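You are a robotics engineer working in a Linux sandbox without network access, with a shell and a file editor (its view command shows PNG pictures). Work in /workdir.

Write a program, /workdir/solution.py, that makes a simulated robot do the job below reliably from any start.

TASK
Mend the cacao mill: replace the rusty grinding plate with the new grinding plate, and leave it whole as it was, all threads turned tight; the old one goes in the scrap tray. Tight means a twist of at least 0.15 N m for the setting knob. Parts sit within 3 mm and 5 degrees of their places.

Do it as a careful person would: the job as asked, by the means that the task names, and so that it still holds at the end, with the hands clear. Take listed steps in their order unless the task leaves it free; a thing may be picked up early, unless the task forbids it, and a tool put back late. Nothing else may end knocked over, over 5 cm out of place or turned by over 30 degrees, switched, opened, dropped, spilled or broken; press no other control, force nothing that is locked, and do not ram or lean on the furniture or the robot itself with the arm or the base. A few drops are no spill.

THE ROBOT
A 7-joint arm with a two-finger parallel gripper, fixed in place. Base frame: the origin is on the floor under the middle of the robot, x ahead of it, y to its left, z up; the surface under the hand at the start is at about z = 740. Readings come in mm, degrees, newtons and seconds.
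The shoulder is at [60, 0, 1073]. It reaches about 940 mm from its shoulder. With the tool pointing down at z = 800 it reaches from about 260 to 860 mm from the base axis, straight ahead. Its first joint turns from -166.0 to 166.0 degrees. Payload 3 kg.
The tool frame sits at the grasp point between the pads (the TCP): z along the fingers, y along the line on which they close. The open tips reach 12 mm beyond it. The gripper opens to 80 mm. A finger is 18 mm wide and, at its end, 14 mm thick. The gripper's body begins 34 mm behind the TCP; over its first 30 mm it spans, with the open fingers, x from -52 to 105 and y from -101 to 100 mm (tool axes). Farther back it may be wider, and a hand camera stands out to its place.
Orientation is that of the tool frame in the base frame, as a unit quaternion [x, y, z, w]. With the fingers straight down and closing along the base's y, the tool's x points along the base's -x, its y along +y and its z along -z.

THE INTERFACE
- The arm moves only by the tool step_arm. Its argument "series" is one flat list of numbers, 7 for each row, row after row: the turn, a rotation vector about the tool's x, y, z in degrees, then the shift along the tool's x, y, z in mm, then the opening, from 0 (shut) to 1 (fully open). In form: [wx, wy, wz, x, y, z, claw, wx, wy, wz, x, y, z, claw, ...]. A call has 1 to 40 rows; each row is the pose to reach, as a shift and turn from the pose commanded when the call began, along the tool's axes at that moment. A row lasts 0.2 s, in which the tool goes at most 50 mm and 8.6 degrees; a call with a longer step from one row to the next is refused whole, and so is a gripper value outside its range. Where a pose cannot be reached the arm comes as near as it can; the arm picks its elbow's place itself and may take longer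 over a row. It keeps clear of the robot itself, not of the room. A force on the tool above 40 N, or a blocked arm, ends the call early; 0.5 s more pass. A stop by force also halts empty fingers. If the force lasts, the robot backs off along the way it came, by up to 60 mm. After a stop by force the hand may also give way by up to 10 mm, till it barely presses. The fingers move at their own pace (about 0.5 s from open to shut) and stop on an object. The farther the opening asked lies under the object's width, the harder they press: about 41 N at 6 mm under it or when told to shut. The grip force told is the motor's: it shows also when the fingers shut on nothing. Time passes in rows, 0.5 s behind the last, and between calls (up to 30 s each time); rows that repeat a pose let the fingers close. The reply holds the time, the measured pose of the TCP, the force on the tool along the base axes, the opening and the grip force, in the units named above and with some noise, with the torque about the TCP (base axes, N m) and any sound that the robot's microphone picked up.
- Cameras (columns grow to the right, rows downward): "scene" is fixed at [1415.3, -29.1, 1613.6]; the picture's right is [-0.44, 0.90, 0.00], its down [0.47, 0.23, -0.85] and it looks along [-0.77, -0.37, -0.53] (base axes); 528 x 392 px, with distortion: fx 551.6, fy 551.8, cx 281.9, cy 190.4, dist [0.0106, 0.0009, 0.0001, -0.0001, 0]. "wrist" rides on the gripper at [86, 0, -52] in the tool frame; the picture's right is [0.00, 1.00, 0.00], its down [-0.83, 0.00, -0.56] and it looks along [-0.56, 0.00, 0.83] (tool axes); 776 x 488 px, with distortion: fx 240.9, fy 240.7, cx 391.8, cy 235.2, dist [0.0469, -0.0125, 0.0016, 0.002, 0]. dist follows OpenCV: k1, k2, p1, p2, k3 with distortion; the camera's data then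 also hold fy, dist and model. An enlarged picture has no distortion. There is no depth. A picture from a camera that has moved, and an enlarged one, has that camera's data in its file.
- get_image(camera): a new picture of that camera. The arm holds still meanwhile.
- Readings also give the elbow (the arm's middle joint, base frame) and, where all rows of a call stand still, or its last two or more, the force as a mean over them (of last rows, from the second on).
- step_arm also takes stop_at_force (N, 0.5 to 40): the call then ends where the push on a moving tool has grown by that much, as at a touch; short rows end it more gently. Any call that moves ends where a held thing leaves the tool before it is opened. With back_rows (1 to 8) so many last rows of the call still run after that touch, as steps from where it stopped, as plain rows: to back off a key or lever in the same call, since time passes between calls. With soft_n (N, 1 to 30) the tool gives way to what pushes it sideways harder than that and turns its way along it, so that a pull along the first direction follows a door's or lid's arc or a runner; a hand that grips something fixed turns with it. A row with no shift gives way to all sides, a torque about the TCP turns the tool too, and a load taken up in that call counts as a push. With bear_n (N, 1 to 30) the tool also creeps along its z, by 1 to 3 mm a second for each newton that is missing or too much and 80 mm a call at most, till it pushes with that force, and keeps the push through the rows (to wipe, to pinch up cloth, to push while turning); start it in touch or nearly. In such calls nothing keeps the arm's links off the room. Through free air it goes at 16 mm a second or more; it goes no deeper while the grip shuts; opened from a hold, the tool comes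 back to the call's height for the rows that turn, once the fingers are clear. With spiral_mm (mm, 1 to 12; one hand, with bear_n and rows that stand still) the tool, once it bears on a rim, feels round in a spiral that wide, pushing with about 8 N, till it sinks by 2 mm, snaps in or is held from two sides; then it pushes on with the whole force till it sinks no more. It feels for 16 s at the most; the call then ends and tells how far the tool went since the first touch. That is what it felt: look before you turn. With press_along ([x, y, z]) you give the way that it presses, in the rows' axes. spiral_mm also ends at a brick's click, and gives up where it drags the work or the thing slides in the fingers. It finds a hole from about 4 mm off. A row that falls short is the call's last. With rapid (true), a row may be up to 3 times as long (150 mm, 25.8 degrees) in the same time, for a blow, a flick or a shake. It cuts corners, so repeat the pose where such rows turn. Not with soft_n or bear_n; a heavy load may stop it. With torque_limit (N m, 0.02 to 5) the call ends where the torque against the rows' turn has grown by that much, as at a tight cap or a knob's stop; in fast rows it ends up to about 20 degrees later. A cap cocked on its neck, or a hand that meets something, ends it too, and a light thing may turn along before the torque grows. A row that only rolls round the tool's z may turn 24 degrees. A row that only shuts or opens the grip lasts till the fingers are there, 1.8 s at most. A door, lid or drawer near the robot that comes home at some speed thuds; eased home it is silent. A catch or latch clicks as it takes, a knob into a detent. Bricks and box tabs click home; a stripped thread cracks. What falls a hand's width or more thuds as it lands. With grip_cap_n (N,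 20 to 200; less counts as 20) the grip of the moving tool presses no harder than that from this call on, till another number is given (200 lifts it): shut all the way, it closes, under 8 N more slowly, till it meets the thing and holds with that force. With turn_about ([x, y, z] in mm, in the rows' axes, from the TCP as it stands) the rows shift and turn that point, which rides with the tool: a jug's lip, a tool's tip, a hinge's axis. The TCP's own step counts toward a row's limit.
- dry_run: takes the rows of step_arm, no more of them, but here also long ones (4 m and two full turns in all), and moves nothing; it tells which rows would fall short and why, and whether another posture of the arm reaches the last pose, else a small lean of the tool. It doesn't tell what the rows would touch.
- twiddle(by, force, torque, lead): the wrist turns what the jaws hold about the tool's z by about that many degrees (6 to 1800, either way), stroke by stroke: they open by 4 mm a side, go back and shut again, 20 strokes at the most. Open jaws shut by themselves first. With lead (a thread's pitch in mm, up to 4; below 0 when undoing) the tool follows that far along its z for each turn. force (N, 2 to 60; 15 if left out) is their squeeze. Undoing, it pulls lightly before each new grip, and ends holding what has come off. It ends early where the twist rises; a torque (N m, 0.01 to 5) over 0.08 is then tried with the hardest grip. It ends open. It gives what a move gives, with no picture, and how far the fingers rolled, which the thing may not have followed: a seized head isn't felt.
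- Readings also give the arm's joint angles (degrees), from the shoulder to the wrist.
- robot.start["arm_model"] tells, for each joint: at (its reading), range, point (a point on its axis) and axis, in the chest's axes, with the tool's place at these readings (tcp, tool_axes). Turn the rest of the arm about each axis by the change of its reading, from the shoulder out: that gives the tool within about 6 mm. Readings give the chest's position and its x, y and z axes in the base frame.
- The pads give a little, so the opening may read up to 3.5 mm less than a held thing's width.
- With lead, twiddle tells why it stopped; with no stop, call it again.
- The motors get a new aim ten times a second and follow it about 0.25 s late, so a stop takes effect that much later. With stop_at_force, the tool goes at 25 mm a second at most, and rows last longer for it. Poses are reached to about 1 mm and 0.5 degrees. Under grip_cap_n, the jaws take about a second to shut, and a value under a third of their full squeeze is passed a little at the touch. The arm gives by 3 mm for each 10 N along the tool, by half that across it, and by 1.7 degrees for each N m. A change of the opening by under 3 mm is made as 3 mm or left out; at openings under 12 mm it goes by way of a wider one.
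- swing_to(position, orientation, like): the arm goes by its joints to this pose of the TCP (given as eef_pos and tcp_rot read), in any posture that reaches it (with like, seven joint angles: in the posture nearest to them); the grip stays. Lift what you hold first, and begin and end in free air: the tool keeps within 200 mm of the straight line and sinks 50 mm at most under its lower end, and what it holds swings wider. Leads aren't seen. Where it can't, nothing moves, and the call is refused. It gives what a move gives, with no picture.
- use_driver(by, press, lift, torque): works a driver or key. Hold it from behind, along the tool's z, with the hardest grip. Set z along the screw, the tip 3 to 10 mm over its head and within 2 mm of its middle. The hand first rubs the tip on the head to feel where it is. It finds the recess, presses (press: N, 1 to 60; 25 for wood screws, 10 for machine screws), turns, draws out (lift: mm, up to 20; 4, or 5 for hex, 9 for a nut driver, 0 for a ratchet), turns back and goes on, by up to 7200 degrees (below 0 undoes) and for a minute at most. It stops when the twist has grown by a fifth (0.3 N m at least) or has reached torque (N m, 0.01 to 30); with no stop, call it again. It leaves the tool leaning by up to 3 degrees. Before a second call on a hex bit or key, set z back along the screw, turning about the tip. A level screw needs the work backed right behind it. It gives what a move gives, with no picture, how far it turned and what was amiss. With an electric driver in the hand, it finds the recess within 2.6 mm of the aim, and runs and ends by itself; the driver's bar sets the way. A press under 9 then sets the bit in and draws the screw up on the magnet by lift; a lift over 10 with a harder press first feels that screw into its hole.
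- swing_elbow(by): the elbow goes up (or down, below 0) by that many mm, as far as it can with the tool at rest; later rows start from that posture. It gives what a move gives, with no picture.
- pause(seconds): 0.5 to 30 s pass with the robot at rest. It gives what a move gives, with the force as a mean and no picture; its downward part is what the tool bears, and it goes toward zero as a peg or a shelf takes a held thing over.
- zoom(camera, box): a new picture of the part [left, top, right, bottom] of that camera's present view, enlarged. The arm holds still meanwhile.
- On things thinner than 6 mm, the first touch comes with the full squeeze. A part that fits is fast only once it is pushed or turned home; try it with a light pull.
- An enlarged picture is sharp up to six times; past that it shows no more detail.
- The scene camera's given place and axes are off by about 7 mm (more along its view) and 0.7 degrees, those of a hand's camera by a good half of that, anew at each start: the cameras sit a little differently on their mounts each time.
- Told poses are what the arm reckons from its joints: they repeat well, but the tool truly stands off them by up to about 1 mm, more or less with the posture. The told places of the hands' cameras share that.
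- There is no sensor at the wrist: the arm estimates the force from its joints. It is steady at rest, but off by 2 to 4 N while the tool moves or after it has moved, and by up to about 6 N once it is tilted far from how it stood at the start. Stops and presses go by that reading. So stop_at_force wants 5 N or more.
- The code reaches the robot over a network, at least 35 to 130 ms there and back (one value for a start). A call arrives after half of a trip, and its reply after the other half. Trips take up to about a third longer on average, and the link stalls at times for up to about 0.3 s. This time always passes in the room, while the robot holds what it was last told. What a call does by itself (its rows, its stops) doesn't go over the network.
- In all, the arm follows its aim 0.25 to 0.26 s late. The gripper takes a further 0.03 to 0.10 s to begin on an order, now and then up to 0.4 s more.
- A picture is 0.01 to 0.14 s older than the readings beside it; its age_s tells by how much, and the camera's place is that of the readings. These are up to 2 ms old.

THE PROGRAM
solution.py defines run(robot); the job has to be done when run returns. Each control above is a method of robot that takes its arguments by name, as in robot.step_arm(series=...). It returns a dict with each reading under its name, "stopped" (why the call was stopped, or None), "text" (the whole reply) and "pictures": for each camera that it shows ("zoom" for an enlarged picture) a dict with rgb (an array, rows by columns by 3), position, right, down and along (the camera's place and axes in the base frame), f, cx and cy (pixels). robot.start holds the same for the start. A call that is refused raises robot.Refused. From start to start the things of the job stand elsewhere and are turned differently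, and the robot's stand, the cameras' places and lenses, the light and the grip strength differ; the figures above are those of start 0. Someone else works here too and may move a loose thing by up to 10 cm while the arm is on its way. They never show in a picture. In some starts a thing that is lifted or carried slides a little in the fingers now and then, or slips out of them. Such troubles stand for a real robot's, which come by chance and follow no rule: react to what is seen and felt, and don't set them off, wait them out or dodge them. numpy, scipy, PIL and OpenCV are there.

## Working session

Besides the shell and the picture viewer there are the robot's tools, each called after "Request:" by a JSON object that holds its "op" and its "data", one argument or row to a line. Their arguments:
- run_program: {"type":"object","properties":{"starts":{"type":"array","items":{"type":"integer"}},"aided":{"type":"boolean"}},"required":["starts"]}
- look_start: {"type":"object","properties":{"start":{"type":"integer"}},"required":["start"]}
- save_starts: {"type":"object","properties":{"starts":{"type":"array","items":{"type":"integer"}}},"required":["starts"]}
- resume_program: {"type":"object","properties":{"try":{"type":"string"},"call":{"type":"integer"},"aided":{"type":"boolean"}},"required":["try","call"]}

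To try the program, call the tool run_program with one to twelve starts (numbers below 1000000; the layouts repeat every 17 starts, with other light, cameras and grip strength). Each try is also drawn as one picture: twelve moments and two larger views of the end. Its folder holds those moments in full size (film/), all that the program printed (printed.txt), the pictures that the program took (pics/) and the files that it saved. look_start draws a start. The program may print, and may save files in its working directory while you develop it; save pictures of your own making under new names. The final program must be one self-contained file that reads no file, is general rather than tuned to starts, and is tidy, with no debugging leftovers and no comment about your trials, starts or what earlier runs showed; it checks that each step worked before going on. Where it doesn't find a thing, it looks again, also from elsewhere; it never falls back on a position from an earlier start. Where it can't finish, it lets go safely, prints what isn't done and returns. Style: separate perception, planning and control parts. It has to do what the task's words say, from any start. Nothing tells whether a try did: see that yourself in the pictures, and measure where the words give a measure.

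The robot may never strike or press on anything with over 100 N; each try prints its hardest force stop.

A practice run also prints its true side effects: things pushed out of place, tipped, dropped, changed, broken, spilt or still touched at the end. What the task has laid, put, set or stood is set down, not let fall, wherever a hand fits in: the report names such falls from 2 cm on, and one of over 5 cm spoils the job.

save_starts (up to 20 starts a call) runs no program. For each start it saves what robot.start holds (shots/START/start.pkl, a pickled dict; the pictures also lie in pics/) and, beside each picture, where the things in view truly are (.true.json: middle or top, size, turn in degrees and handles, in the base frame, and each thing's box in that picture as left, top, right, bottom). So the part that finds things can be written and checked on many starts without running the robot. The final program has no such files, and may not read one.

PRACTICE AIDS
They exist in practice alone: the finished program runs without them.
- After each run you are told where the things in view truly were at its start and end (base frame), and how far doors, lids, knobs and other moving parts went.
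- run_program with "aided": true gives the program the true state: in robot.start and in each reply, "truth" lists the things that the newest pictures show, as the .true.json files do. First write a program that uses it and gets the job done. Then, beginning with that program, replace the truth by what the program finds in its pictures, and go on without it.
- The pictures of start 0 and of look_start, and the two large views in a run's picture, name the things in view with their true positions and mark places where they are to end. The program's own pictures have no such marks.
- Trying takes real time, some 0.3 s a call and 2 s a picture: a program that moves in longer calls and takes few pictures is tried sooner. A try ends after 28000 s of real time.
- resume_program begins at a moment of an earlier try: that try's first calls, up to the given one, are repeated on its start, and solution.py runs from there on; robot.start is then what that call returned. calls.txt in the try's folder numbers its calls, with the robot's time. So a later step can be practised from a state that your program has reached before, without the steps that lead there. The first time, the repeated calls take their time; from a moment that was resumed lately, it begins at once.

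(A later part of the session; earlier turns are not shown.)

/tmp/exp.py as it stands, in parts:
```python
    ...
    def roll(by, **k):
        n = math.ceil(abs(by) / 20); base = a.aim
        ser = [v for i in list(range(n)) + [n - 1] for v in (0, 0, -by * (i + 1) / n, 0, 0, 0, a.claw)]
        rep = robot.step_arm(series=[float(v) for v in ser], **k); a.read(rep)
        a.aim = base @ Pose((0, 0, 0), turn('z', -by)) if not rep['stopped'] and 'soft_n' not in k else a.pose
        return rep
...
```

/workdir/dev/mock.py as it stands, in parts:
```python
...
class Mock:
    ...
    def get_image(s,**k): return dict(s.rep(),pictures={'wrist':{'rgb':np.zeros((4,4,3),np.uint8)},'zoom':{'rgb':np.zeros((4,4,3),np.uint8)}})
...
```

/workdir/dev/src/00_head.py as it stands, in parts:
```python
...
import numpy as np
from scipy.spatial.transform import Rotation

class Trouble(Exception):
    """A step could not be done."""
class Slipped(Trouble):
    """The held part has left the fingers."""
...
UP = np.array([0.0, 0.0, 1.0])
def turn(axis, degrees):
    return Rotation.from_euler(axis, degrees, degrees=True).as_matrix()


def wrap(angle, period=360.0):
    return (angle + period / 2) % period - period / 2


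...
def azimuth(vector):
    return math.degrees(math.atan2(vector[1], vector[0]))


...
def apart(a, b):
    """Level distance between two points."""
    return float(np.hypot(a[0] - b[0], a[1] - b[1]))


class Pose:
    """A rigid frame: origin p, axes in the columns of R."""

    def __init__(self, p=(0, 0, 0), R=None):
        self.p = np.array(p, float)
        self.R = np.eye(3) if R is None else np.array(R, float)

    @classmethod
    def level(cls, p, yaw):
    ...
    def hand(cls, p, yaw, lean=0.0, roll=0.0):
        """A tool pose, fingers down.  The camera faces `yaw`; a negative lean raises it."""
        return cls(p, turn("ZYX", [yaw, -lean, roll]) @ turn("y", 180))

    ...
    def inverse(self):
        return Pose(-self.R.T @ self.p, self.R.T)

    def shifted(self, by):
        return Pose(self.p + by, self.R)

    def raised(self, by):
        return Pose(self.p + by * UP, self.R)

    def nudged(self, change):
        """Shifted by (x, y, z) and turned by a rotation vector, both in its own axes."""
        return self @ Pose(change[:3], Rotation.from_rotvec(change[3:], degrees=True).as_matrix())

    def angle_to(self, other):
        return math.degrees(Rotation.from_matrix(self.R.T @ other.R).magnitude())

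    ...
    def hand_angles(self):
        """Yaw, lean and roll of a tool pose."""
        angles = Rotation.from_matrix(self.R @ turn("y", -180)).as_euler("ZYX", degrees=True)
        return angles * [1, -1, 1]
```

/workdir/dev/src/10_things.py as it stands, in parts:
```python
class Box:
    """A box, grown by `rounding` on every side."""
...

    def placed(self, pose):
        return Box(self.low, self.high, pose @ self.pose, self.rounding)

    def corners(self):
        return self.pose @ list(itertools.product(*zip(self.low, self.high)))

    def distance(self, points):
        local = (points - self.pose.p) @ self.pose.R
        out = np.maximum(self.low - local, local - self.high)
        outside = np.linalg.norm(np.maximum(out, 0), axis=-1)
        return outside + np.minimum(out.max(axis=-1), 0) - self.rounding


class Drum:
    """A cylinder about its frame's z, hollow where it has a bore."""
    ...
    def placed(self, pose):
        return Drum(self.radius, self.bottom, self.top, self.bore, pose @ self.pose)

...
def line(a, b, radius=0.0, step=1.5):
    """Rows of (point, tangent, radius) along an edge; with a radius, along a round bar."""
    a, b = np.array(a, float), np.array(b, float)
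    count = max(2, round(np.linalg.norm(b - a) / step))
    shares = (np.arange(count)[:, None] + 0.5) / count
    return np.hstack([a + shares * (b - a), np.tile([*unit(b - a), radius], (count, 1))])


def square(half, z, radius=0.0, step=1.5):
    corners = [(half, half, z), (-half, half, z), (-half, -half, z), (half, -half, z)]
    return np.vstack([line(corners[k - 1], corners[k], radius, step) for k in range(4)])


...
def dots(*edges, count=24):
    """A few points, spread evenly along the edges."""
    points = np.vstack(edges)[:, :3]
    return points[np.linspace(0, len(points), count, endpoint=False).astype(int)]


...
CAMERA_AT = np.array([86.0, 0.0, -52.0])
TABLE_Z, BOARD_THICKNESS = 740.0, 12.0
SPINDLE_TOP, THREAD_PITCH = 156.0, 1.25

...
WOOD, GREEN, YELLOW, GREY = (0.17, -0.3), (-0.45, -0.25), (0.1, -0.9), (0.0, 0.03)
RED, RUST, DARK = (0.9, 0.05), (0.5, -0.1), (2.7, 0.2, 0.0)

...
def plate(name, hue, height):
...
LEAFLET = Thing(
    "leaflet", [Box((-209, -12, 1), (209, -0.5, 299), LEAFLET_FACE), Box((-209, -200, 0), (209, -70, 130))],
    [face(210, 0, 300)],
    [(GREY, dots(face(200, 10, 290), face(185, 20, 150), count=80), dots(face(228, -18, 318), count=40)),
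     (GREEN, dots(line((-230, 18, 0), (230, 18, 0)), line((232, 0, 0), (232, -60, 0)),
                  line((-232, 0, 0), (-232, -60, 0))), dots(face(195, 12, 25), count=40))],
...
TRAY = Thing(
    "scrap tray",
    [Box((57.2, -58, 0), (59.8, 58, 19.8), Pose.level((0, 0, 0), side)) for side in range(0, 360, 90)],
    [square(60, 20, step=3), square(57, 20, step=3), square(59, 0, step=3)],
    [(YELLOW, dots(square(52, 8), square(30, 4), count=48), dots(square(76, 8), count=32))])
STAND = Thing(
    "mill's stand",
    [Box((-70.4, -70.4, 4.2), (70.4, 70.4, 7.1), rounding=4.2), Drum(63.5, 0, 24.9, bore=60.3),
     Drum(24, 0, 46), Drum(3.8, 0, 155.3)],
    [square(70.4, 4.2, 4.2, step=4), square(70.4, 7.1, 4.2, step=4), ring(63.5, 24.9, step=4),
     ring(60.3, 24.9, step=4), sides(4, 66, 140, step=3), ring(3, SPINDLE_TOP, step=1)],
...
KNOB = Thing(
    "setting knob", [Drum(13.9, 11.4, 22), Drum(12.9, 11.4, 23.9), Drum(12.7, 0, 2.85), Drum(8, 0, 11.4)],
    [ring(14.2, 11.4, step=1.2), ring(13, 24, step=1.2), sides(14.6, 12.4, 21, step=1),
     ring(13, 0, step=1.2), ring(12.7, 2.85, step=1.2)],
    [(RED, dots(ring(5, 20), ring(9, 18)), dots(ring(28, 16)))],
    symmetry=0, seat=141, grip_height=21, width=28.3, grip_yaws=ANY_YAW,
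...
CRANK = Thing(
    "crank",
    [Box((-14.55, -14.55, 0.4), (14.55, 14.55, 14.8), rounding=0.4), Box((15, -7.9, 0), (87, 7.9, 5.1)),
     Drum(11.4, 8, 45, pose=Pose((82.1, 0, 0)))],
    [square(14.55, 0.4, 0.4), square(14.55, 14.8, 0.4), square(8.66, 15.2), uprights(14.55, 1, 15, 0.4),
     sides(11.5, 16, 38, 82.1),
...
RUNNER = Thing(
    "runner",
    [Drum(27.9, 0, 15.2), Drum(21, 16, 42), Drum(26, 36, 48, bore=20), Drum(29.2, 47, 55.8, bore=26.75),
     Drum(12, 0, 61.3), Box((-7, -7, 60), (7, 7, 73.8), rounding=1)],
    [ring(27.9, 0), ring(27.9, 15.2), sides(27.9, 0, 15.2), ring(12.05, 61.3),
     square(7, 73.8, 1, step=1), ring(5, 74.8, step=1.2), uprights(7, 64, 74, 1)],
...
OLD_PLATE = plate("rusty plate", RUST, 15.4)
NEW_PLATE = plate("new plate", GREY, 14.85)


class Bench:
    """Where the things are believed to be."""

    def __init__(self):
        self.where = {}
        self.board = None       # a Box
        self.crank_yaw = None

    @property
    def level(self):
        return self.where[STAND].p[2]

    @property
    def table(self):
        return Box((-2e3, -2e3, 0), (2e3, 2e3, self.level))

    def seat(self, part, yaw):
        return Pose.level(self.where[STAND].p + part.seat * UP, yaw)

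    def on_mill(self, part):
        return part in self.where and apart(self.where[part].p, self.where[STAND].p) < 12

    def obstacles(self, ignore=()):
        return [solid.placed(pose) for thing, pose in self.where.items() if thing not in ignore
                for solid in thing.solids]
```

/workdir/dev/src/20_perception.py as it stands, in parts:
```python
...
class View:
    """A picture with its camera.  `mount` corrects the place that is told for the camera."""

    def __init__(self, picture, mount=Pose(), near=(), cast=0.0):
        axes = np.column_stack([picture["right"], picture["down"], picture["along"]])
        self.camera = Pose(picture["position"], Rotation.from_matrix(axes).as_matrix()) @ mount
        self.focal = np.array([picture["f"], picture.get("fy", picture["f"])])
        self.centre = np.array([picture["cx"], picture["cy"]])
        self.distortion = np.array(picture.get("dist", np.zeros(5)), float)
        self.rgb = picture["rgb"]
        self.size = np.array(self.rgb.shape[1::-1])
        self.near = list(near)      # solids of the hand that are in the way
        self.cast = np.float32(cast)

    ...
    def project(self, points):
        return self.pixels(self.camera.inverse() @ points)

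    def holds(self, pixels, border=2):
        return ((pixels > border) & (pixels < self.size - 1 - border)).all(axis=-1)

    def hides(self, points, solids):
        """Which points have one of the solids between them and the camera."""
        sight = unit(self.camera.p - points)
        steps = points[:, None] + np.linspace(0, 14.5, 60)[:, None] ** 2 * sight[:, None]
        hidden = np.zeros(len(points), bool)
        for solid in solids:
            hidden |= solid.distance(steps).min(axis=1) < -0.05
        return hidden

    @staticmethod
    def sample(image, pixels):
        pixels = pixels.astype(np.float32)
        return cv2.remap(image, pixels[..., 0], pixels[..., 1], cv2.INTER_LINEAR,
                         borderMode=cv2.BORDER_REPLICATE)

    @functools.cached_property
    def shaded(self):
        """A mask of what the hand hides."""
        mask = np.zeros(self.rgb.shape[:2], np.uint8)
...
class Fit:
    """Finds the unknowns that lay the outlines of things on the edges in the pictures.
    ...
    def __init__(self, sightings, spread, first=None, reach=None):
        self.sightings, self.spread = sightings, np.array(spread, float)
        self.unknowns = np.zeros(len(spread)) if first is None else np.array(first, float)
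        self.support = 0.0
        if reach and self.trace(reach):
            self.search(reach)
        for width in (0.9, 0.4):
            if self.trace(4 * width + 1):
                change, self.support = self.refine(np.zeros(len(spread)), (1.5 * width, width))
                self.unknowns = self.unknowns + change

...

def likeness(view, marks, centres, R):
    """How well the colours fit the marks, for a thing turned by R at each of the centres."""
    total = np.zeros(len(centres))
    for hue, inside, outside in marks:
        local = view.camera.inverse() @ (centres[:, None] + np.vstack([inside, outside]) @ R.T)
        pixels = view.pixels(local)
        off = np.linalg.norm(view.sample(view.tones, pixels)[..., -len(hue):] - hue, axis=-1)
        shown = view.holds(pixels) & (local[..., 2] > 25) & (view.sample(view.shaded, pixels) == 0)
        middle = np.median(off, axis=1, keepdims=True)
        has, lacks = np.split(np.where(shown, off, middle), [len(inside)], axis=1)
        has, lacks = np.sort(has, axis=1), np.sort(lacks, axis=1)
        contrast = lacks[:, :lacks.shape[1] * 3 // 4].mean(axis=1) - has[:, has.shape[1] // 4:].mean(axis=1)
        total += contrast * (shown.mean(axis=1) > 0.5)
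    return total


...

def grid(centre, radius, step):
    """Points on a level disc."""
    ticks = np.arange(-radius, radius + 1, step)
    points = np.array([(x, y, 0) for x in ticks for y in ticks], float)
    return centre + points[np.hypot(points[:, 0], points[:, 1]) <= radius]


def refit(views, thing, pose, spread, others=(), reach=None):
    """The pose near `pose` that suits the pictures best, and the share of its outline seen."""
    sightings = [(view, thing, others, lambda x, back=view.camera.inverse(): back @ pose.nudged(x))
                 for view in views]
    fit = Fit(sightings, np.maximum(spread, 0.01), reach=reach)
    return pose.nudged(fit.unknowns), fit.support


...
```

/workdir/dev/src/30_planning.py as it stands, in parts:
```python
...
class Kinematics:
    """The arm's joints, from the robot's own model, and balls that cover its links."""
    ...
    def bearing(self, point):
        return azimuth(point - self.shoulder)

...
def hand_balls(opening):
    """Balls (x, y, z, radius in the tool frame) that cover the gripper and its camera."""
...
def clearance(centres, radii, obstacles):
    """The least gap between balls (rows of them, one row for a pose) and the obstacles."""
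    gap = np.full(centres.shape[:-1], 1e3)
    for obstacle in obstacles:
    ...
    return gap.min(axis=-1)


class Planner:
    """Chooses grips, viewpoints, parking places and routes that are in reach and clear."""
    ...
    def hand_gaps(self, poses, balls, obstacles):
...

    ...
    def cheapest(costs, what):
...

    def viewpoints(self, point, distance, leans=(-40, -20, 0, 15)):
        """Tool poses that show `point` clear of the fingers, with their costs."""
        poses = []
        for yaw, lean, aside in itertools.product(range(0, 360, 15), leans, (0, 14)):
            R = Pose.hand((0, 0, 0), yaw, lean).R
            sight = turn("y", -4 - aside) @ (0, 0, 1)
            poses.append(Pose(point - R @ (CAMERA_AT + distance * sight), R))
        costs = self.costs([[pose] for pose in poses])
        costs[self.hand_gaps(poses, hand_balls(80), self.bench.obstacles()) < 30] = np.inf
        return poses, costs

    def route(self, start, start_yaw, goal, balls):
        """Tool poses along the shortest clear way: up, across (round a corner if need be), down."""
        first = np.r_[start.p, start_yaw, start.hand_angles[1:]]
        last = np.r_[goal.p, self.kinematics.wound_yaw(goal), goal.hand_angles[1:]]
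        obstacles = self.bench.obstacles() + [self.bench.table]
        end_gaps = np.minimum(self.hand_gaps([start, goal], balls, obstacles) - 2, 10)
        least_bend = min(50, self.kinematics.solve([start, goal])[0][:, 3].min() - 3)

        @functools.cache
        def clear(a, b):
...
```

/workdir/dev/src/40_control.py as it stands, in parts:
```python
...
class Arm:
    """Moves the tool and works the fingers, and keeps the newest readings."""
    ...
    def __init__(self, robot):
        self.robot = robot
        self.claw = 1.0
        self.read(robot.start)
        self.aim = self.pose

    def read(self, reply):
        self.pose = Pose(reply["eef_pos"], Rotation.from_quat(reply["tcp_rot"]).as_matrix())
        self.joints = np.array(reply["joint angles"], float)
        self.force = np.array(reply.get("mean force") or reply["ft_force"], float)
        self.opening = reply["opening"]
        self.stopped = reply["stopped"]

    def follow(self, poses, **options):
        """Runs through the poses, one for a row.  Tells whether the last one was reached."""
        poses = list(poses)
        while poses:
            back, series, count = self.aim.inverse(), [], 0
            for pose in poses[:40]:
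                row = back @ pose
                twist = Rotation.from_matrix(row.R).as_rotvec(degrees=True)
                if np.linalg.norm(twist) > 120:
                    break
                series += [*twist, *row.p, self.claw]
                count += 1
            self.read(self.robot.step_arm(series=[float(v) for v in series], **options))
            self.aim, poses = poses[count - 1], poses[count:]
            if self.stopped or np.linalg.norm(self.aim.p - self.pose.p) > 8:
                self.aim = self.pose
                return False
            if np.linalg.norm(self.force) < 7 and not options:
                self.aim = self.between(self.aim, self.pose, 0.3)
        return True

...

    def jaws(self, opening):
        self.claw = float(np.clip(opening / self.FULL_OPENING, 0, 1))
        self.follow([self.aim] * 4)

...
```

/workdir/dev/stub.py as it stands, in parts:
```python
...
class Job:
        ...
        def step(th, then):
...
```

```bash
cd /workdir; python - <<'E'
s=open('dev/src/10_things.py').read()
s=s[:s.index('class Bench:')]
s=s.replace('''    def placed(self, pose):
        return [solid.placed(pose) for solid in self.solids]
''','''    def placed(self, pose):
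        return [solid.placed(pose) for solid in self.solids]

    @functools.cached_property
    def bounds(self):
        """The lowest and the highest corner of a box round it."""
        corners = np.vstack([solid.corners() for solid in self.solids])
        return np.array([corners.min(axis=0), corners.max(axis=0)])

    @property
    def opening(self):
        """How wide the fingers come at it."""
        return min(80.0, self.width + 24)
''')
s=s.replace("RED, RUST, DARK = (0.9, 0.05), (0.5, -0.1), (2.7, 0.2, 0.0)","RED, RUST, DARK = (0.9, 0.05), (0.5, -0.2), (2.7, 0.2, 0.0)")
s+='''PLATES = (OLD_PLATE, NEW_PLATE)


class Bench:
    """Where the things are believed to be."""

    HOVER = 45.0

    def __init__(self):
        self.where = {}
        self.level = TABLE_Z + BOARD_THICKNESS
        self.board = None           # rows of (outward direction, offset) for the board's edges
        self.crank_turn = 0.0       # against the stand, as it was found

    @property
    def table(self):
        return Box((-2e3, -2e3, 0), (2e3, 2e3, self.level))

    def obstacles(self, ignore=()):
        return [solid for thing, pose in self.where.items() if thing not in ignore
                for solid in thing.placed(pose)]

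    def margins(self, points):
        """How far inside each of the board's edges the points lie."""
        return -(points[..., :2] @ self.board[:, :2].T + self.board[:, 2])

    def on_spindle(self, pose):
        return apart(pose.p, self.where[STAND].p) < 10

    def in_tray(self, pose):
        return TRAY in self.where and np.abs(self.where[TRAY].inverse() @ pose.p)[:2].max() < 45

    @property
    def mill(self):
        """The stand and the parts that are on it."""
        return [thing for thing, pose in self.where.items() if self.on_spindle(pose)]

    def note(self, thing, pose):
        """Takes a new sighting in; the stand carries its parts along."""
        if thing is STAND and STAND in self.where:
            motion = pose @ self.where[STAND].inverse()
            self.where.update({part: motion @ self.where[part] for part in self.mill})
        self.where[thing] = pose

    def seats(self, part):
        """The poses in which a part sits right on the mill."""
        stand = self.where[STAND]
        yaw = stand.yaw + self.crank_turn
        if part is CRANK and RUNNER in self.where:
            yaw += wrap(self.where[RUNNER].yaw - yaw, 90)
        yaws = [yaw] if part in (CRANK, RUNNER) else stand.yaw + np.arange(0, 360, 90)
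        return [Pose.level(stand.p + part.seat * UP, yaw) for yaw in yaws]

    def is_seated(self, part):
        pose = self.where[part]
        return pose.tilt < 8 and self.on_spindle(pose) and any(
            abs(pose.p[2] - seat.p[2]) < 2.5 and (part is KNOB or abs(wrap(pose.yaw - seat.yaw)) < 8)
            for seat in self.seats(part))

    def headroom(self, part, pose):
        """How far a part at this pose has to rise before it may move sideways."""
        if self.on_spindle(pose):
            return max(self.HOVER, self.level + SPINDLE_TOP + 12 - pose.p[2])
        return max(self.HOVER, part.bounds[1, 2] - part.grip_height + 25)

    def rests(self, thing, guess):
        """The poses in which a thing that shows about at `guess` can be lying."""
        def level(z):
            return Pose.level((*guess.p[:2], z), guess.yaw)

        if thing in (STAND, LEAFLET):
            return [guess]
        if self.on_spindle(guess):
            return [level(self.level + thing.seat + rise) for rise in (0, 7, 14, 21)]
        if thing is not TRAY and self.in_tray(guess):
            return [level(self.level + TRAY_FLOOR)]
        if apart(guess.p, self.where[STAND].p) < 70:
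            return [level(self.level + STAND_DECK)]
        margins, radius = self.margins(guess.p), thing.bounds[1, 1]
        inside, outward = margins.min(), np.r_[self.board[margins.argmin(), :2], 0]
        poses = [level(self.level)] * int(inside > -10)
        poses += [level(self.level - BOARD_THICKNESS)] * int(inside < 10 - radius)
        if -radius - 10 < inside < 10 and radius > 20:
            sine = BOARD_THICKNESS / (radius + np.clip(-inside, 0, radius))
            tilt = Rotation.from_rotvec(math.asin(sine) * np.cross(UP, outward)).as_matrix()
            poses.append(Pose(level(self.level - BOARD_THICKNESS + radius * sine).p, tilt @ guess.R))
        return poses


'''
s=s.replace("TABLE_Z, BOARD_THICKNESS = 740.0, 12.0\n","TABLE_Z, BOARD_THICKNESS, TRAY_FLOOR, STAND_DECK = 740.0, 12.0, 4.0, 11.0\n")
s=s.replace('NEW_PLATE = plate("new plate", GREY, 14.85)\n\n\n','NEW_PLATE = plate("new plate", GREY, 14.85)\n')
open('dev/src/10_things.py','w').write(s)

s=open('dev/src/00_head.py').read()
s=s.replace("from scipy.spatial.transform import Rotation","from scipy.spatial import ConvexHull\nfrom scipy.spatial.transform import Rotation")
s=s.replace('''class Pose:''','''def grid(centre, radius, step):
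    """Points on a level disc."""
    ticks = np.arange(-radius, radius + 1, step)
    points = np.array([(x, y, 0) for x in ticks for y in ticks], float)
    return centre + points[np.hypot(points[:, 0], points[:, 1]) <= radius]


class Pose:''')
open('dev/src/00_head.py','w').write(s)

s=open('dev/src/20_perception.py').read()
s=s[:s.index('def likeness(')]
s=s.replace('''    @staticmethod
    def sample(image, pixels):''','''    def colours(self, points):
        """The tones at rows of points, and whether each point is in sight."""
        local = self.camera.inverse() @ points
        pixels = self.pixels(local)
        shown = self.holds(pixels) & (local[..., 2] > 25) & (self.sample(self.shaded, pixels) == 0)
        return self.sample(self.tones, pixels), shown

    def hue(self, points):
        """The usual hue at the points that are in sight."""
        tones, shown = self.colours(points[None])
        return np.median(tones[shown if shown.any() else ~shown][:, 1:], axis=0)

    @staticmethod
    def sample(image, pixels):''')
s=s.replace("cast=0.0):","cast=(0, 0)):").replace("self.cast = np.float32(cast)","self.cast = np.float32([0, *cast])")
s+='''def refit(view, thing, pose, spread, others=(), reach=None):
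    """The pose near `pose` that suits the picture best, and the share of its outline seen."""
    back = view.camera.inverse()
    fit = Fit([(view, thing, others, lambda x: back @ pose.nudged(x))], spread, reach=reach)
    return pose.nudged(fit.unknowns), fit.support


def best(fits):
    return max(fits, key=lambda fit: fit[1], default=(None, 0.0))


def likeness(view, marks, centres, yaw):
    """How well the colours suit the marks, for a level thing at each of the centres."""
    total = np.zeros(len(centres))
    for hue, inside, outside in marks:
        tones, shown = view.colours(centres[:, None] + np.vstack([inside, outside]) @ turn("z", -yaw))
        off = np.linalg.norm(tones[..., -len(hue):] - hue, axis=-1)
        off = np.where(shown, off, np.median(off, axis=1, keepdims=True))
        has, lacks = np.sort(off[:, :len(inside)]), np.sort(off[:, len(inside):])
        contrast = lacks[:, :len(outside) * 3 // 4].mean(axis=1) - has[:, len(inside) // 4:].mean(axis=1)
        total += contrast * (shown.mean(axis=1) > 0.5)
    return total


def spot(view, marks, centres, yaws=(0,), count=4, allowed=None):
    """The likeliest level poses among the centres and yaws, each with its likeness."""
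    centres = centres[view.holds(view.project(centres), -60)]
    if len(centres) == 0:
        return []
    scores = np.array([likeness(view, marks, centres, yaw) * (allowed(centres, yaw) if allowed else 1)
                       for yaw in yaws])
    turns, scores = scores.argmax(axis=0), scores.max(axis=0)
    found = []
    while len(found) < count and scores.max() > 0:
        k = int(scores.argmax())
        found.append((Pose.level(centres[k], yaws[turns[k]]), float(scores[k])))
        scores[np.linalg.norm(centres - centres[k], axis=1) < 25] = 0
    return found


def spot_mill(view, centres):
    """The rough pose of the whole mill, by its green stand and red knob, or None."""
    lift = KNOB.seat * UP
    marks = STAND.marks + [(hue, has + lift, lacks + lift) for hue, has, lacks in KNOB.marks]
    pose, score = best(spot(view, marks, centres, range(0, 90, 10), count=1))
    return pose if score > 0.45 else None


def spot_leaflet(view, mill):
    """The pose of the leaflet that stands facing the mill, or None."""
    def faces_mill(centres, yaw):
        across, ahead, _ = ((mill.p - centres) @ turn("z", yaw)).T
        return (ahead > 100) & (np.abs(across) < 300)

    centres = grid(mill.p - BOARD_THICKNESS * UP, 480, 15)
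    guesses = spot(view, LEAFLET.marks, centres, range(0, 360, 10), allowed=faces_mill)
    pose, support = best(refit(view, LEAFLET, guess, (30, 30, 1, 2, 0, 10), reach=45) for guess, _ in guesses)
    return pose if support > 0.38 else None


def colour_cast(view, mill):
    return view.hue(mill @ dots(square(95, 0), count=60)) + view.cast[1:] - WOOD


def is_wood(view, points, tolerance):
    tones, shown = view.colours(points)
    return shown & (np.linalg.norm(tones[..., 1:] - WOOD, axis=-1) < tolerance), shown


def board_edges(views, mill, step=4):
    """The edges of the patch of bare wood that the mill stands on."""
    ticks = np.arange(-600, 601, step)
    points = mill @ np.dstack([*np.meshgrid(ticks, ticks), np.zeros((len(ticks),) * 2)])
    wood = np.any([is_wood(view, points, 0.07)[0] for view in views], axis=0).astype(np.uint8)
    _, patches = cv2.connectedComponents(cv2.morphologyEx(wood, cv2.MORPH_OPEN, np.ones((7, 7), np.uint8)))
    beside = patches[(patches > 0) & (np.linalg.norm(points - mill.p, axis=-1) < 150)]
    if len(beside) == 0:
        raise Trouble("the work board is not in sight")
    return ConvexHull(points[patches == np.bincount(beside).argmax()][:, :2]).equations


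def calibrate(views, mill, others):
    """The hand camera's true mount and the stand's pose, from views of it from all round."""
    rows, shifts = [], []
    for view in views:
        pose, support = refit(view, STAND, mill, (14, 14, 14, 0, 0, 3), others, reach=20)
        rows.append(support ** 2 * np.c_[-view.camera.R, np.eye(3)[:, :2]])
        shifts.append(support ** 2 * (pose.p - mill.p))
    rough = np.linalg.lstsq(np.vstack(rows), np.concatenate(shifts), rcond=None)[0]
    mill = mill.shifted([*rough[3:], 0])

    def stand(x):
        return mill.nudged([*x[6:9], 0, 0, x[9]])

    sightings = [(view, STAND, others, lambda x, told=view.camera: told.nudged(x[:6]).inverse() @ stand(x))
                 for view in views]
    fit = Fit(sightings, [5, 5, 5, 0.6, 0.6, 0.6, 10, 10, 1, 3], first=[*rough[:3]] + [0] * 7)
    return Pose().nudged(fit.unknowns[:6]), stand(fit.unknowns), fit.support


def hand_solids(tool, opening):
    """The fingers and the gripper's body, as far as they block the hand camera's sight."""
    solids = [Box((-30, -101, -100), (22, 101, -33), tool)]
    for side in (-1, 1):
        finger = tool @ Pose((0, side * opening / 2, 0), np.diag([1, side, 1]))
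        solids += [Box((-10, -1, -12), (11, 16, 13), finger), Box((-12, 5, -22), (12, 28, 0), finger),
                   Box((-12, 14, -40), (14, 45, -15), finger)]
    return solids


class Eyes:
    """Takes pictures with the hand's camera and finds things in them."""

    SURE = 0.45

    def __init__(self, robot, arm, bench):
        self.robot, self.arm, self.bench = robot, arm, bench
        self.lens = View(robot.start["pictures"]["wrist"])
        self.told = arm.pose.inverse() @ self.lens.camera
        self.mount, self.cast = Pose(), (0, 0)

    def view(self, picture, with_load=True):
        arm = self.arm
        near = hand_solids(arm.pose, arm.opening)
        if arm.held and with_load:
            near += arm.held.placed(arm.pose @ arm.hold)
        return View(picture, self.mount, near, self.cast)

    def scene(self):
        return View(self.robot.get_image(camera="scene")["pictures"]["scene"])

    def wide(self):
        reply = self.robot.get_image(camera="wrist")
        self.arm.read(reply)
        return self.view(reply["pictures"]["wrist"])

    def close(self, thing, pose, slack):
        """An enlarged picture of the thing at the pose, with `slack` mm to spare round it."""
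        corners = Box(thing.bounds[0] - slack, thing.bounds[1] + slack, pose).corners()
        camera = self.arm.pose @ self.told @ self.mount
        size = self.lens.size
        pixels = np.clip(self.lens.pixels(camera.inverse() @ corners), 0, size)
        half = size / 2 * np.clip((np.ptp(pixels, axis=0) / size).max() * 0.9, 1 / 6, 0.98)
        middle = np.clip((pixels.min(axis=0) + pixels.max(axis=0)) / 2, half, size - half)
        reply = self.robot.zoom(camera="wrist", box=[int(v) for v in (*(middle - half), *(middle + half))])
        self.arm.read(reply)
        return self.view(reply["pictures"]["zoom"], with_load=thing is not self.arm.held)

    def measure(self, thing, guesses, slack, any_turn=False):
        """The thing's pose, if it is within about `slack` mm of one of the guesses; else None."""
        view = self.close(thing, guesses[0], slack)
        others = self.bench.obstacles(ignore=(thing,))
        fits = []
        for guess in guesses:
            rise, rock = (3, 5) if guess.tilt > 6 else (1, 1)
            rise, rock = (0, 0) if thing is STAND else (rise, rock)
            rise = 4 if len(guesses) > 1 else rise
            spread = (slack, slack, rise, rock, 4 if thing is CRANK else rock, 7 * bool(thing.symmetry))
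            fits.append(refit(view, thing, guess, spread, others, reach=1.6 * slack))
        pose, support = best(fits)
        if any_turn and thing in (*PLATES, RUNNER):
            pose, support = best(refit(view, thing, pose.nudged((0, 0, 0, 0, 0, yaw)), (1, 1, 1, 1, 1, 8), others)
                                 for yaw in range(-40, 41, 10))
        if thing in PLATES and (view.hue(pose @ thing.marks[0][1])[0] > 0.15) != (thing is OLD_PLATE):
            return None
        return pose if support > (0.35 if thing in (TRAY, STAND) else self.SURE) else None

    def confirm(self, thing, slack=6, any_turn=False):
        """Measures a thing where it is believed to be.  Tells whether it is there."""
        pose = self.measure(thing, [self.bench.where[thing]], slack, any_turn)
        if pose:
            self.bench.note(thing, pose)
        return pose is not None

    def search(self, thing, near, radius):
        """Looks for a thing on the spindle and round `near`.  Tells whether it is found."""
        bench, view = self.bench, self.wide()
        yaws = range(0, round(thing.symmetry), 10) if thing in (STAND, TRAY, CRANK) else (0,)
        centres = grid(np.r_[near[:2], bench.level], radius, max(5, radius / 70, thing.bounds[1, 1] / 8))
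        guesses = spot(view, thing.marks, centres, yaws)
        if thing.seat and apart(near, bench.where[STAND].p) < 60:
            axis = bench.where[STAND].p + (thing.seat + 5) * UP
            guesses = (spot(view, thing.marks, axis[None], yaws) or [(Pose(axis), 0)]) + guesses
        before = bench.where.get(thing, Pose()).yaw
        for guess, _ in guesses:
            yaw = before + wrap(guess.yaw - before, thing.symmetry) * (len(yaws) > 1 and 1)if thing.symmetry else before
            pose = self.measure(thing, bench.rests(thing, Pose.level(guess.p, yaw)), 12, any_turn=True)
            if pose:
                bench.note(thing, pose)
                return True
        return False

    def held_part(self):
        """How the held part sits in the fingers now, or None if it can't be made out."""
        part, hold, tool = self.arm.held, self.arm.hold, self.arm.pose
        view = self.close(part, tool @ hold, 8)
        back, others = view.camera.inverse() @ tool, self.bench.obstacles()

        def slid(x):
            return Pose().nudged((*x[:3], 0, x[3], 0)) @ hold.nudged((0, 0, 0, 0, 0, x[4]))

        straight, pitched = (Fit([(view, part, others, lambda x: back @ slid(x))],
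                                 (6, 1.5, 6, pitch, 3 * (part in PLATES)), reach=12) for pitch in (0, 14))
        fit = pitched if pitched.support > straight.support + 0.04 else straight
        return slid(fit.unknowns * (1, 0, 1, 1, 1)) if fit.support > self.SURE else None

    def is_bare(self, part, pose):
        """Whether the board is free where the part is to stand."""
        points = np.vstack([grid(pose @ (x, y, 0), radius + 15, 5) for x, y, radius in part.footprint])
        view = self.wide()
        wood, shown = is_wood(view, points[None], 0.15)
        shown &= ~view.hides(points, self.bench.obstacles()) & (self.bench.margins(points).min(axis=-1) > 6)
        return (shown & ~wood).sum() <= 0.1 * shown.sum()


'''
s=s.replace("self.sightings, self.spread = sightings, np.array(spread, float)","self.sightings, self.spread = sightings, np.maximum(spread, 0.01)")
s=s.replace("""            yaw = before + wrap(guess.yaw - before, thing.symmetry) * (len(yaws) > 1 and 1)if thing.symmetry else before
""","""            yaw = before + (wrap(guess.yaw - before, thing.symmetry) if len(yaws) > 1 else 0)
""")
open('dev/src/20_perception.py','w').write(s)

s=open('dev/src/30_planning.py').read()
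a=s.index('    def viewpoints('); b=s.index('    def route(')
s=s[:a]+'''    def effort(self, poses, others):
        """A small cost for turning the hand from each pose to its counterpart."""
        yaw = self.kinematics.wound_yaw
        return np.array([abs(yaw(a) - yaw(b)) / 180 for a, b in zip(poses, others)])

    def viewpoints(self, point, distance, count, now, used=(), leans=(-40, -20, 0, 15), facing=None):
        """Tool poses that show `point` clear of the fingers, each from another side."""
        poses = []
        for yaw, lean, aside in itertools.product(range(0, 360, 15), leans, (0, 14)):
            R = Pose.hand((0, 0, 0), yaw, lean).R
            sight = turn("y", -4 - aside) @ (0, 0, 1)
            poses.append(Pose(point - R @ (CAMERA_AT + distance * sight), R))
        costs = self.costs([[pose] for pose in poses]) + 0.3 * self.effort(poses, [now] * len(poses))
        costs[self.hand_gaps(poses, hand_balls(80), self.bench.obstacles()) < 30] = np.inf
        if facing is not None:
            costs += [abs(wrap(pose.hand_angles[0] - facing)) / 30 for pose in poses]
        chosen = []
        for _ in range(count):
            repeats = [sum(3 * math.exp(-(pose.angle_to(other) / 70) ** 2) for other in (*used, *chosen))
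                       for pose in poses]
            chosen.append(poses[self.cheapest(costs + repeats, "look")])
        return sorted(chosen, key=self.kinematics.wound_yaw)

    def handling(self, part, places, hands, opening=None):
        """The cost of each hand pose that takes up, or lets go of, the part at its place."""
        bench = self.bench
        ignore = bench.mill if bench.on_spindle(places[0]) else []
        options = [[hand, hand.raised(bench.headroom(part, place))] for place, hand in zip(places, hands)]
        return self.costs(options, opening or part.opening, ignore=[part, *ignore])

    def grip(self, part, now, seats=()):
        """The best grip on an upright part, which also suits one of the seats; or None."""
        at = self.bench.where[part]
        if at.tilt > 8:
            return None
        hands = [Pose.hand(at @ (0, 0, part.grip_height + (part is RUNNER) * 0.1 * abs(lean)), at.yaw + yaw, lean)
                 for yaw in part.grip_yaws for lean in part.leans]
        costs = self.handling(part, [at] * len(hands), hands) + 0.3 * self.effort(hands, [now] * len(hands))
        costs += [abs(hand.hand_angles[1] - part.leans[0]) / 15 for hand in hands]
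        if part is CRANK:
            costs[1] += 1
        later = []
        for seat in seats:
            fitting = [seat @ at.inverse() @ hand for hand in hands]
            later.append(self.handling(part, [seat] * len(hands), fitting) + self.effort(hands, fitting))
        costs += np.min(later, axis=0) if later else 0
        limit = np.inf if self.bench.on_spindle(at) or part is not NEW_PLATE else 12
        return hands[int(costs.argmin())] if costs.min() < limit else None

    def any_grip(self, part):
        """A grip that serves to lay a tilted or awkwardly placed part down afresh."""
        at = self.bench.where[part]
        axis = at.R[:, 2]
        yaws = at.yaw + np.array(part.grip_yaws)
        if at.tilt > 4 and len(yaws) > 4:
            yaws = azimuth(axis) + np.array([0, 180])
        hands = [Pose.hand(at @ (0, 0, part.grip_height - 2 * (part in PLATES)), yaw, lean)
                 for yaw in yaws for lean in range(-40, 31, 10)]
        costs = self.handling(part, [at] * len(hands), hands, part.opening - 6)
        costs += [10 * (1 + hand.R[:, 2] @ axis) for hand in hands]
        return hands[self.cheapest(costs, f"take the {part.name}")]

    def parking(self, part, now, hold, taken=()):
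        """A free place on the board for the held part, out of the way of the work."""
        bench, at = self.bench, now @ hold
        centres = grid(bench.where[STAND].p, 440, 20)
        obstacles = bench.obstacles() + [Drum(55, 0, 20, pose=pose) for pose in (*taken, bench.where[TRAY])]
        busy = [TRAY, NEW_PLATE] + [STAND] * (part in (RUNNER, *PLATES))
        crowding = sum((np.maximum(0, (200 if part is RUNNER else 150)
                                   - np.linalg.norm(centres - bench.where[thing].p, axis=1)) / 40) ** 2
                       for thing in busy if thing in bench.where)
        reach = np.linalg.norm((centres - self.kinematics.shoulder)[:, :2], axis=1)
        feet, radii = np.array(part.footprint) * (1, 1, 0), np.array(part.footprint)[:, 2]
        options = []
        for spin in (0, 45, -45, 90, -90) if part in (CRANK, *PLATES) or at.tilt > 8 else (0,):
            points = centres[:, None] + feet @ turn("z", -at.yaw - spin)
            edge = (bench.margins(points).min(axis=-1) - radii).min(axis=1)
            gap = clearance(points + 5 * UP, radii, obstacles)
            costs = crowding + np.linalg.norm((centres - at.p)[:, :2], axis=1) / 150 + abs(spin) / 180
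            costs += (np.maximum(0, 70 - gap) / 25) ** 2 + (np.maximum(0, 50 - edge) / 20) ** 2
            free = (edge > 15) & (gap > 20) & (reach > 330) & (reach < 830)
            options += [(cost, Pose.level(centre, at.yaw + spin)) for cost, centre in zip(costs[free], centres[free])]
        options = sorted(options, key=lambda option: option[0])[:400]
        if not options:
            raise Trouble(f"no free place for the {part.name}")
        costs, places = zip(*options)
        costs = costs + self.handling(part, places, [place @ hold.inverse() for place in places])
        return places[self.cheapest(costs, f"set the {part.name} down")]

    def tray_place(self, part, now, hold, opening):
        tray = self.bench.where[TRAY]
        places = [Pose.level(tray @ (x, y, TRAY_FLOOR), yaw) for yaw in range(0, 360, 10)
                  for x in (-16, 0, 16) for y in (-16, 0, 16)]
        hands = [place @ hold.inverse() for place in places]
        costs = self.handling(part, places, hands, opening) + self.effort(hands, [now] * len(hands))
        costs += [apart(place.p, tray.p) / 20 for place in places]
        return places[int(costs.argmin())] if np.isfinite(costs).any() else None

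    def seat(self, part, now, hold):
        """The seat that the held part can best be brought to, or None."""
        seats = self.bench.seats(part)
        hands = [seat @ hold.inverse() for seat in seats]
        costs = self.handling(part, seats, hands) + self.effort(hands, [now] * len(hands))
        return seats[int(costs.argmin())] if np.isfinite(costs).any() else None

'''+s[b:]
open('dev/src/30_planning.py','w').write(s)

s=open('dev/src/40_control.py').read()
s=s.replace('''        self.claw = 1.0
        self.read''','''        self.claw = 1.0
        self.held = self.hold = None    # the part in the fingers, and its pose in the tool frame
        self.read''')
s=s.replace('''        self.stopped = reply["stopped"]
''','''        self.stopped = reply["stopped"]
        if self.held and self.opening < self.held.width - 8:
            part, self.held, self.aim = self.held, None, self.pose
            raise Slipped(f"the {part.name} slipped out of the fingers")
''')
s=s.replace("if np.linalg.norm(twist) > 120:","if np.linalg.norm(twist) > 120:")
s=s.replace('''    def jaws(self, opening):
''','''    def roll(self, by):
        """Turns the upright hand about its own axis, anticlockwise as seen from above."""
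        count = math.ceil(abs(by) / 20) + 1
        poses = [self.aim.nudged((0, 0, 0, 0, 0, -by * (k + 1) / count)) for k in range(count)]
        self.follow(poses + poses[-1:])

    def jaws(self, opening):
        """Opens the fingers that wide, which lets go of what they held; 0 shuts them."""
        self.held = None
''')
open('dev/src/40_control.py','w').write(s)
E
cat > dev/src/50_task.py <<'E'
# =============================================================================================
# The job
# =============================================================================================

class Job:
    """Takes the mill apart and puts it together again, checking each step."""

    TRIES = 7
    KNOB_TORQUE = 0.3

    def __init__(self, robot):
        self.robot, self.bench, self.arm = robot, Bench(), Arm(robot)
        self.kinematics = Kinematics(robot.start)
        self.planner = Planner(self.kinematics, self.bench)
        self.eyes = Eyes(robot, self.arm, self.bench)
        self.steps = [
            ("find the mill, the tray and the new plate", self.survey),
            ("unscrew the setting knob", lambda: self.take_off(KNOB)),
            ("take off the crank", lambda: self.take_off(CRANK)),
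            ("take off the runner and hopper", lambda: self.take_off(RUNNER)),
            ("put the rusty plate in the scrap tray", self.scrap),
            ("fit the new plate", lambda: self.put_on(NEW_PLATE)),
            ("fit the runner and hopper", lambda: self.put_on(RUNNER)),
            ("fit the crank", lambda: self.put_on(CRANK)),
            ("screw the setting knob tight", lambda: self.put_on(KNOB)),
        ]

    def mend(self):
        while self.steps:
            self.persist(self.steps[0][1])
            print("Done:", self.steps.pop(0)[0])

    def persist(self, step):
        """Tries a step again, from what is then seen, after a slip or another setback."""
        for tries_left in reversed(range(self.TRIES)):
            try:
                return step()
            except Trouble as trouble:
                if not tries_left:
                    raise
                print("Setback:", trouble)
                self.back_off()

    def give_up(self):
        """Sets down what is held and takes the hand clear."""
        for action in (self.park, self.lower):
            if self.arm.held:
                with contextlib.suppress(Trouble, self.robot.Refused):
                    action()
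        with contextlib.suppress(Trouble, self.robot.Refused):
            self.back_off()

    # --- moving about ---------------------------------------------------------------------

    @property
    def hand_yaw(self):
        """The hand's yaw, counted along the last joint's travel."""
        about = self.kinematics.bearing(self.arm.pose.p) - self.arm.joints[6]
        return about + wrap(self.arm.aim.hand_angles[0] - about)

    def travel(self, goal):
        arm = self.arm
        balls = hand_balls(max(arm.opening, arm.claw * arm.FULL_OPENING))
        if arm.held:
            load = np.array(arm.held.balls, float)
            balls = np.vstack([balls, np.c_[arm.hold @ load[:, :3], load[:, 3]]])
        if not arm.follow(self.planner.route(arm.aim, self.hand_yaw, goal, balls) + [goal]):
            raise Trouble(f"the arm did not get through ({arm.stopped or 'it fell short'})")

    def back_off(self):
        """Takes the hand straight up, clear of the spindle and of what lies on the board."""
        arm, bench = self.arm, self.bench
        if not arm.held:
            arm.jaws(max(arm.opening, 60))
        lowest = (arm.pose @ arm.hold).p[2] if arm.held else arm.pose.p[2] - 15
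        near_mill = STAND in bench.where and apart(arm.pose.p, bench.where[STAND].p) < 70
        rise = bench.level + (SPINDLE_TOP + 30 if near_mill else 90) - lowest
        with contextlib.suppress(Slipped):
            arm.line(arm.aim.raised(max(rise, 0)), 8)

    # --- looking --------------------------------------------------------------------------

    def survey(self):
        bench, eyes = self.bench, self.eyes
        self.sight_mill()
        self.overlook()
        view = eyes.wide()
        mill = spot_mill(view, grid(bench.where[STAND].p, 200, 6))
        mill = mill and eyes.measure(STAND, [mill], 12)
        if not mill:
            raise Trouble("the mill is not where it seemed to be")
        eyes.cast = colour_cast(view, mill)
        self.note_mill(eyes.wide(), mill)
        self.calibrate()
        self.overlook()
        view = eyes.wide()
        self.note_mill(view, bench.where[STAND])
        bench.board = board_edges([view], bench.where[STAND])
        self.find(CRANK, bench.where[STAND].p)
        bench.crank_turn = bench.where[CRANK].yaw - bench.where[STAND].yaw
        bench.where[RUNNER] = bench.seats(RUNNER)[0]
        for thing in (TRAY, NEW_PLATE):
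            self.find(thing)

    def sight_mill(self):
        """Finds the mill roughly: from the fixed camera, or else with the hand looking about."""
        centres = grid(np.array([0, 0, self.bench.level]), 1000, 12)
        for k in range(6):
            view = self.eyes.wide() if k else self.eyes.scene()
            mill = spot_mill(view, centres)
            if mill:
                view = dataclasses.replace(view)
                return self.note_mill(view, mill)
        raise Trouble("the mill is not in sight")
E
```

```text
(no output)
```

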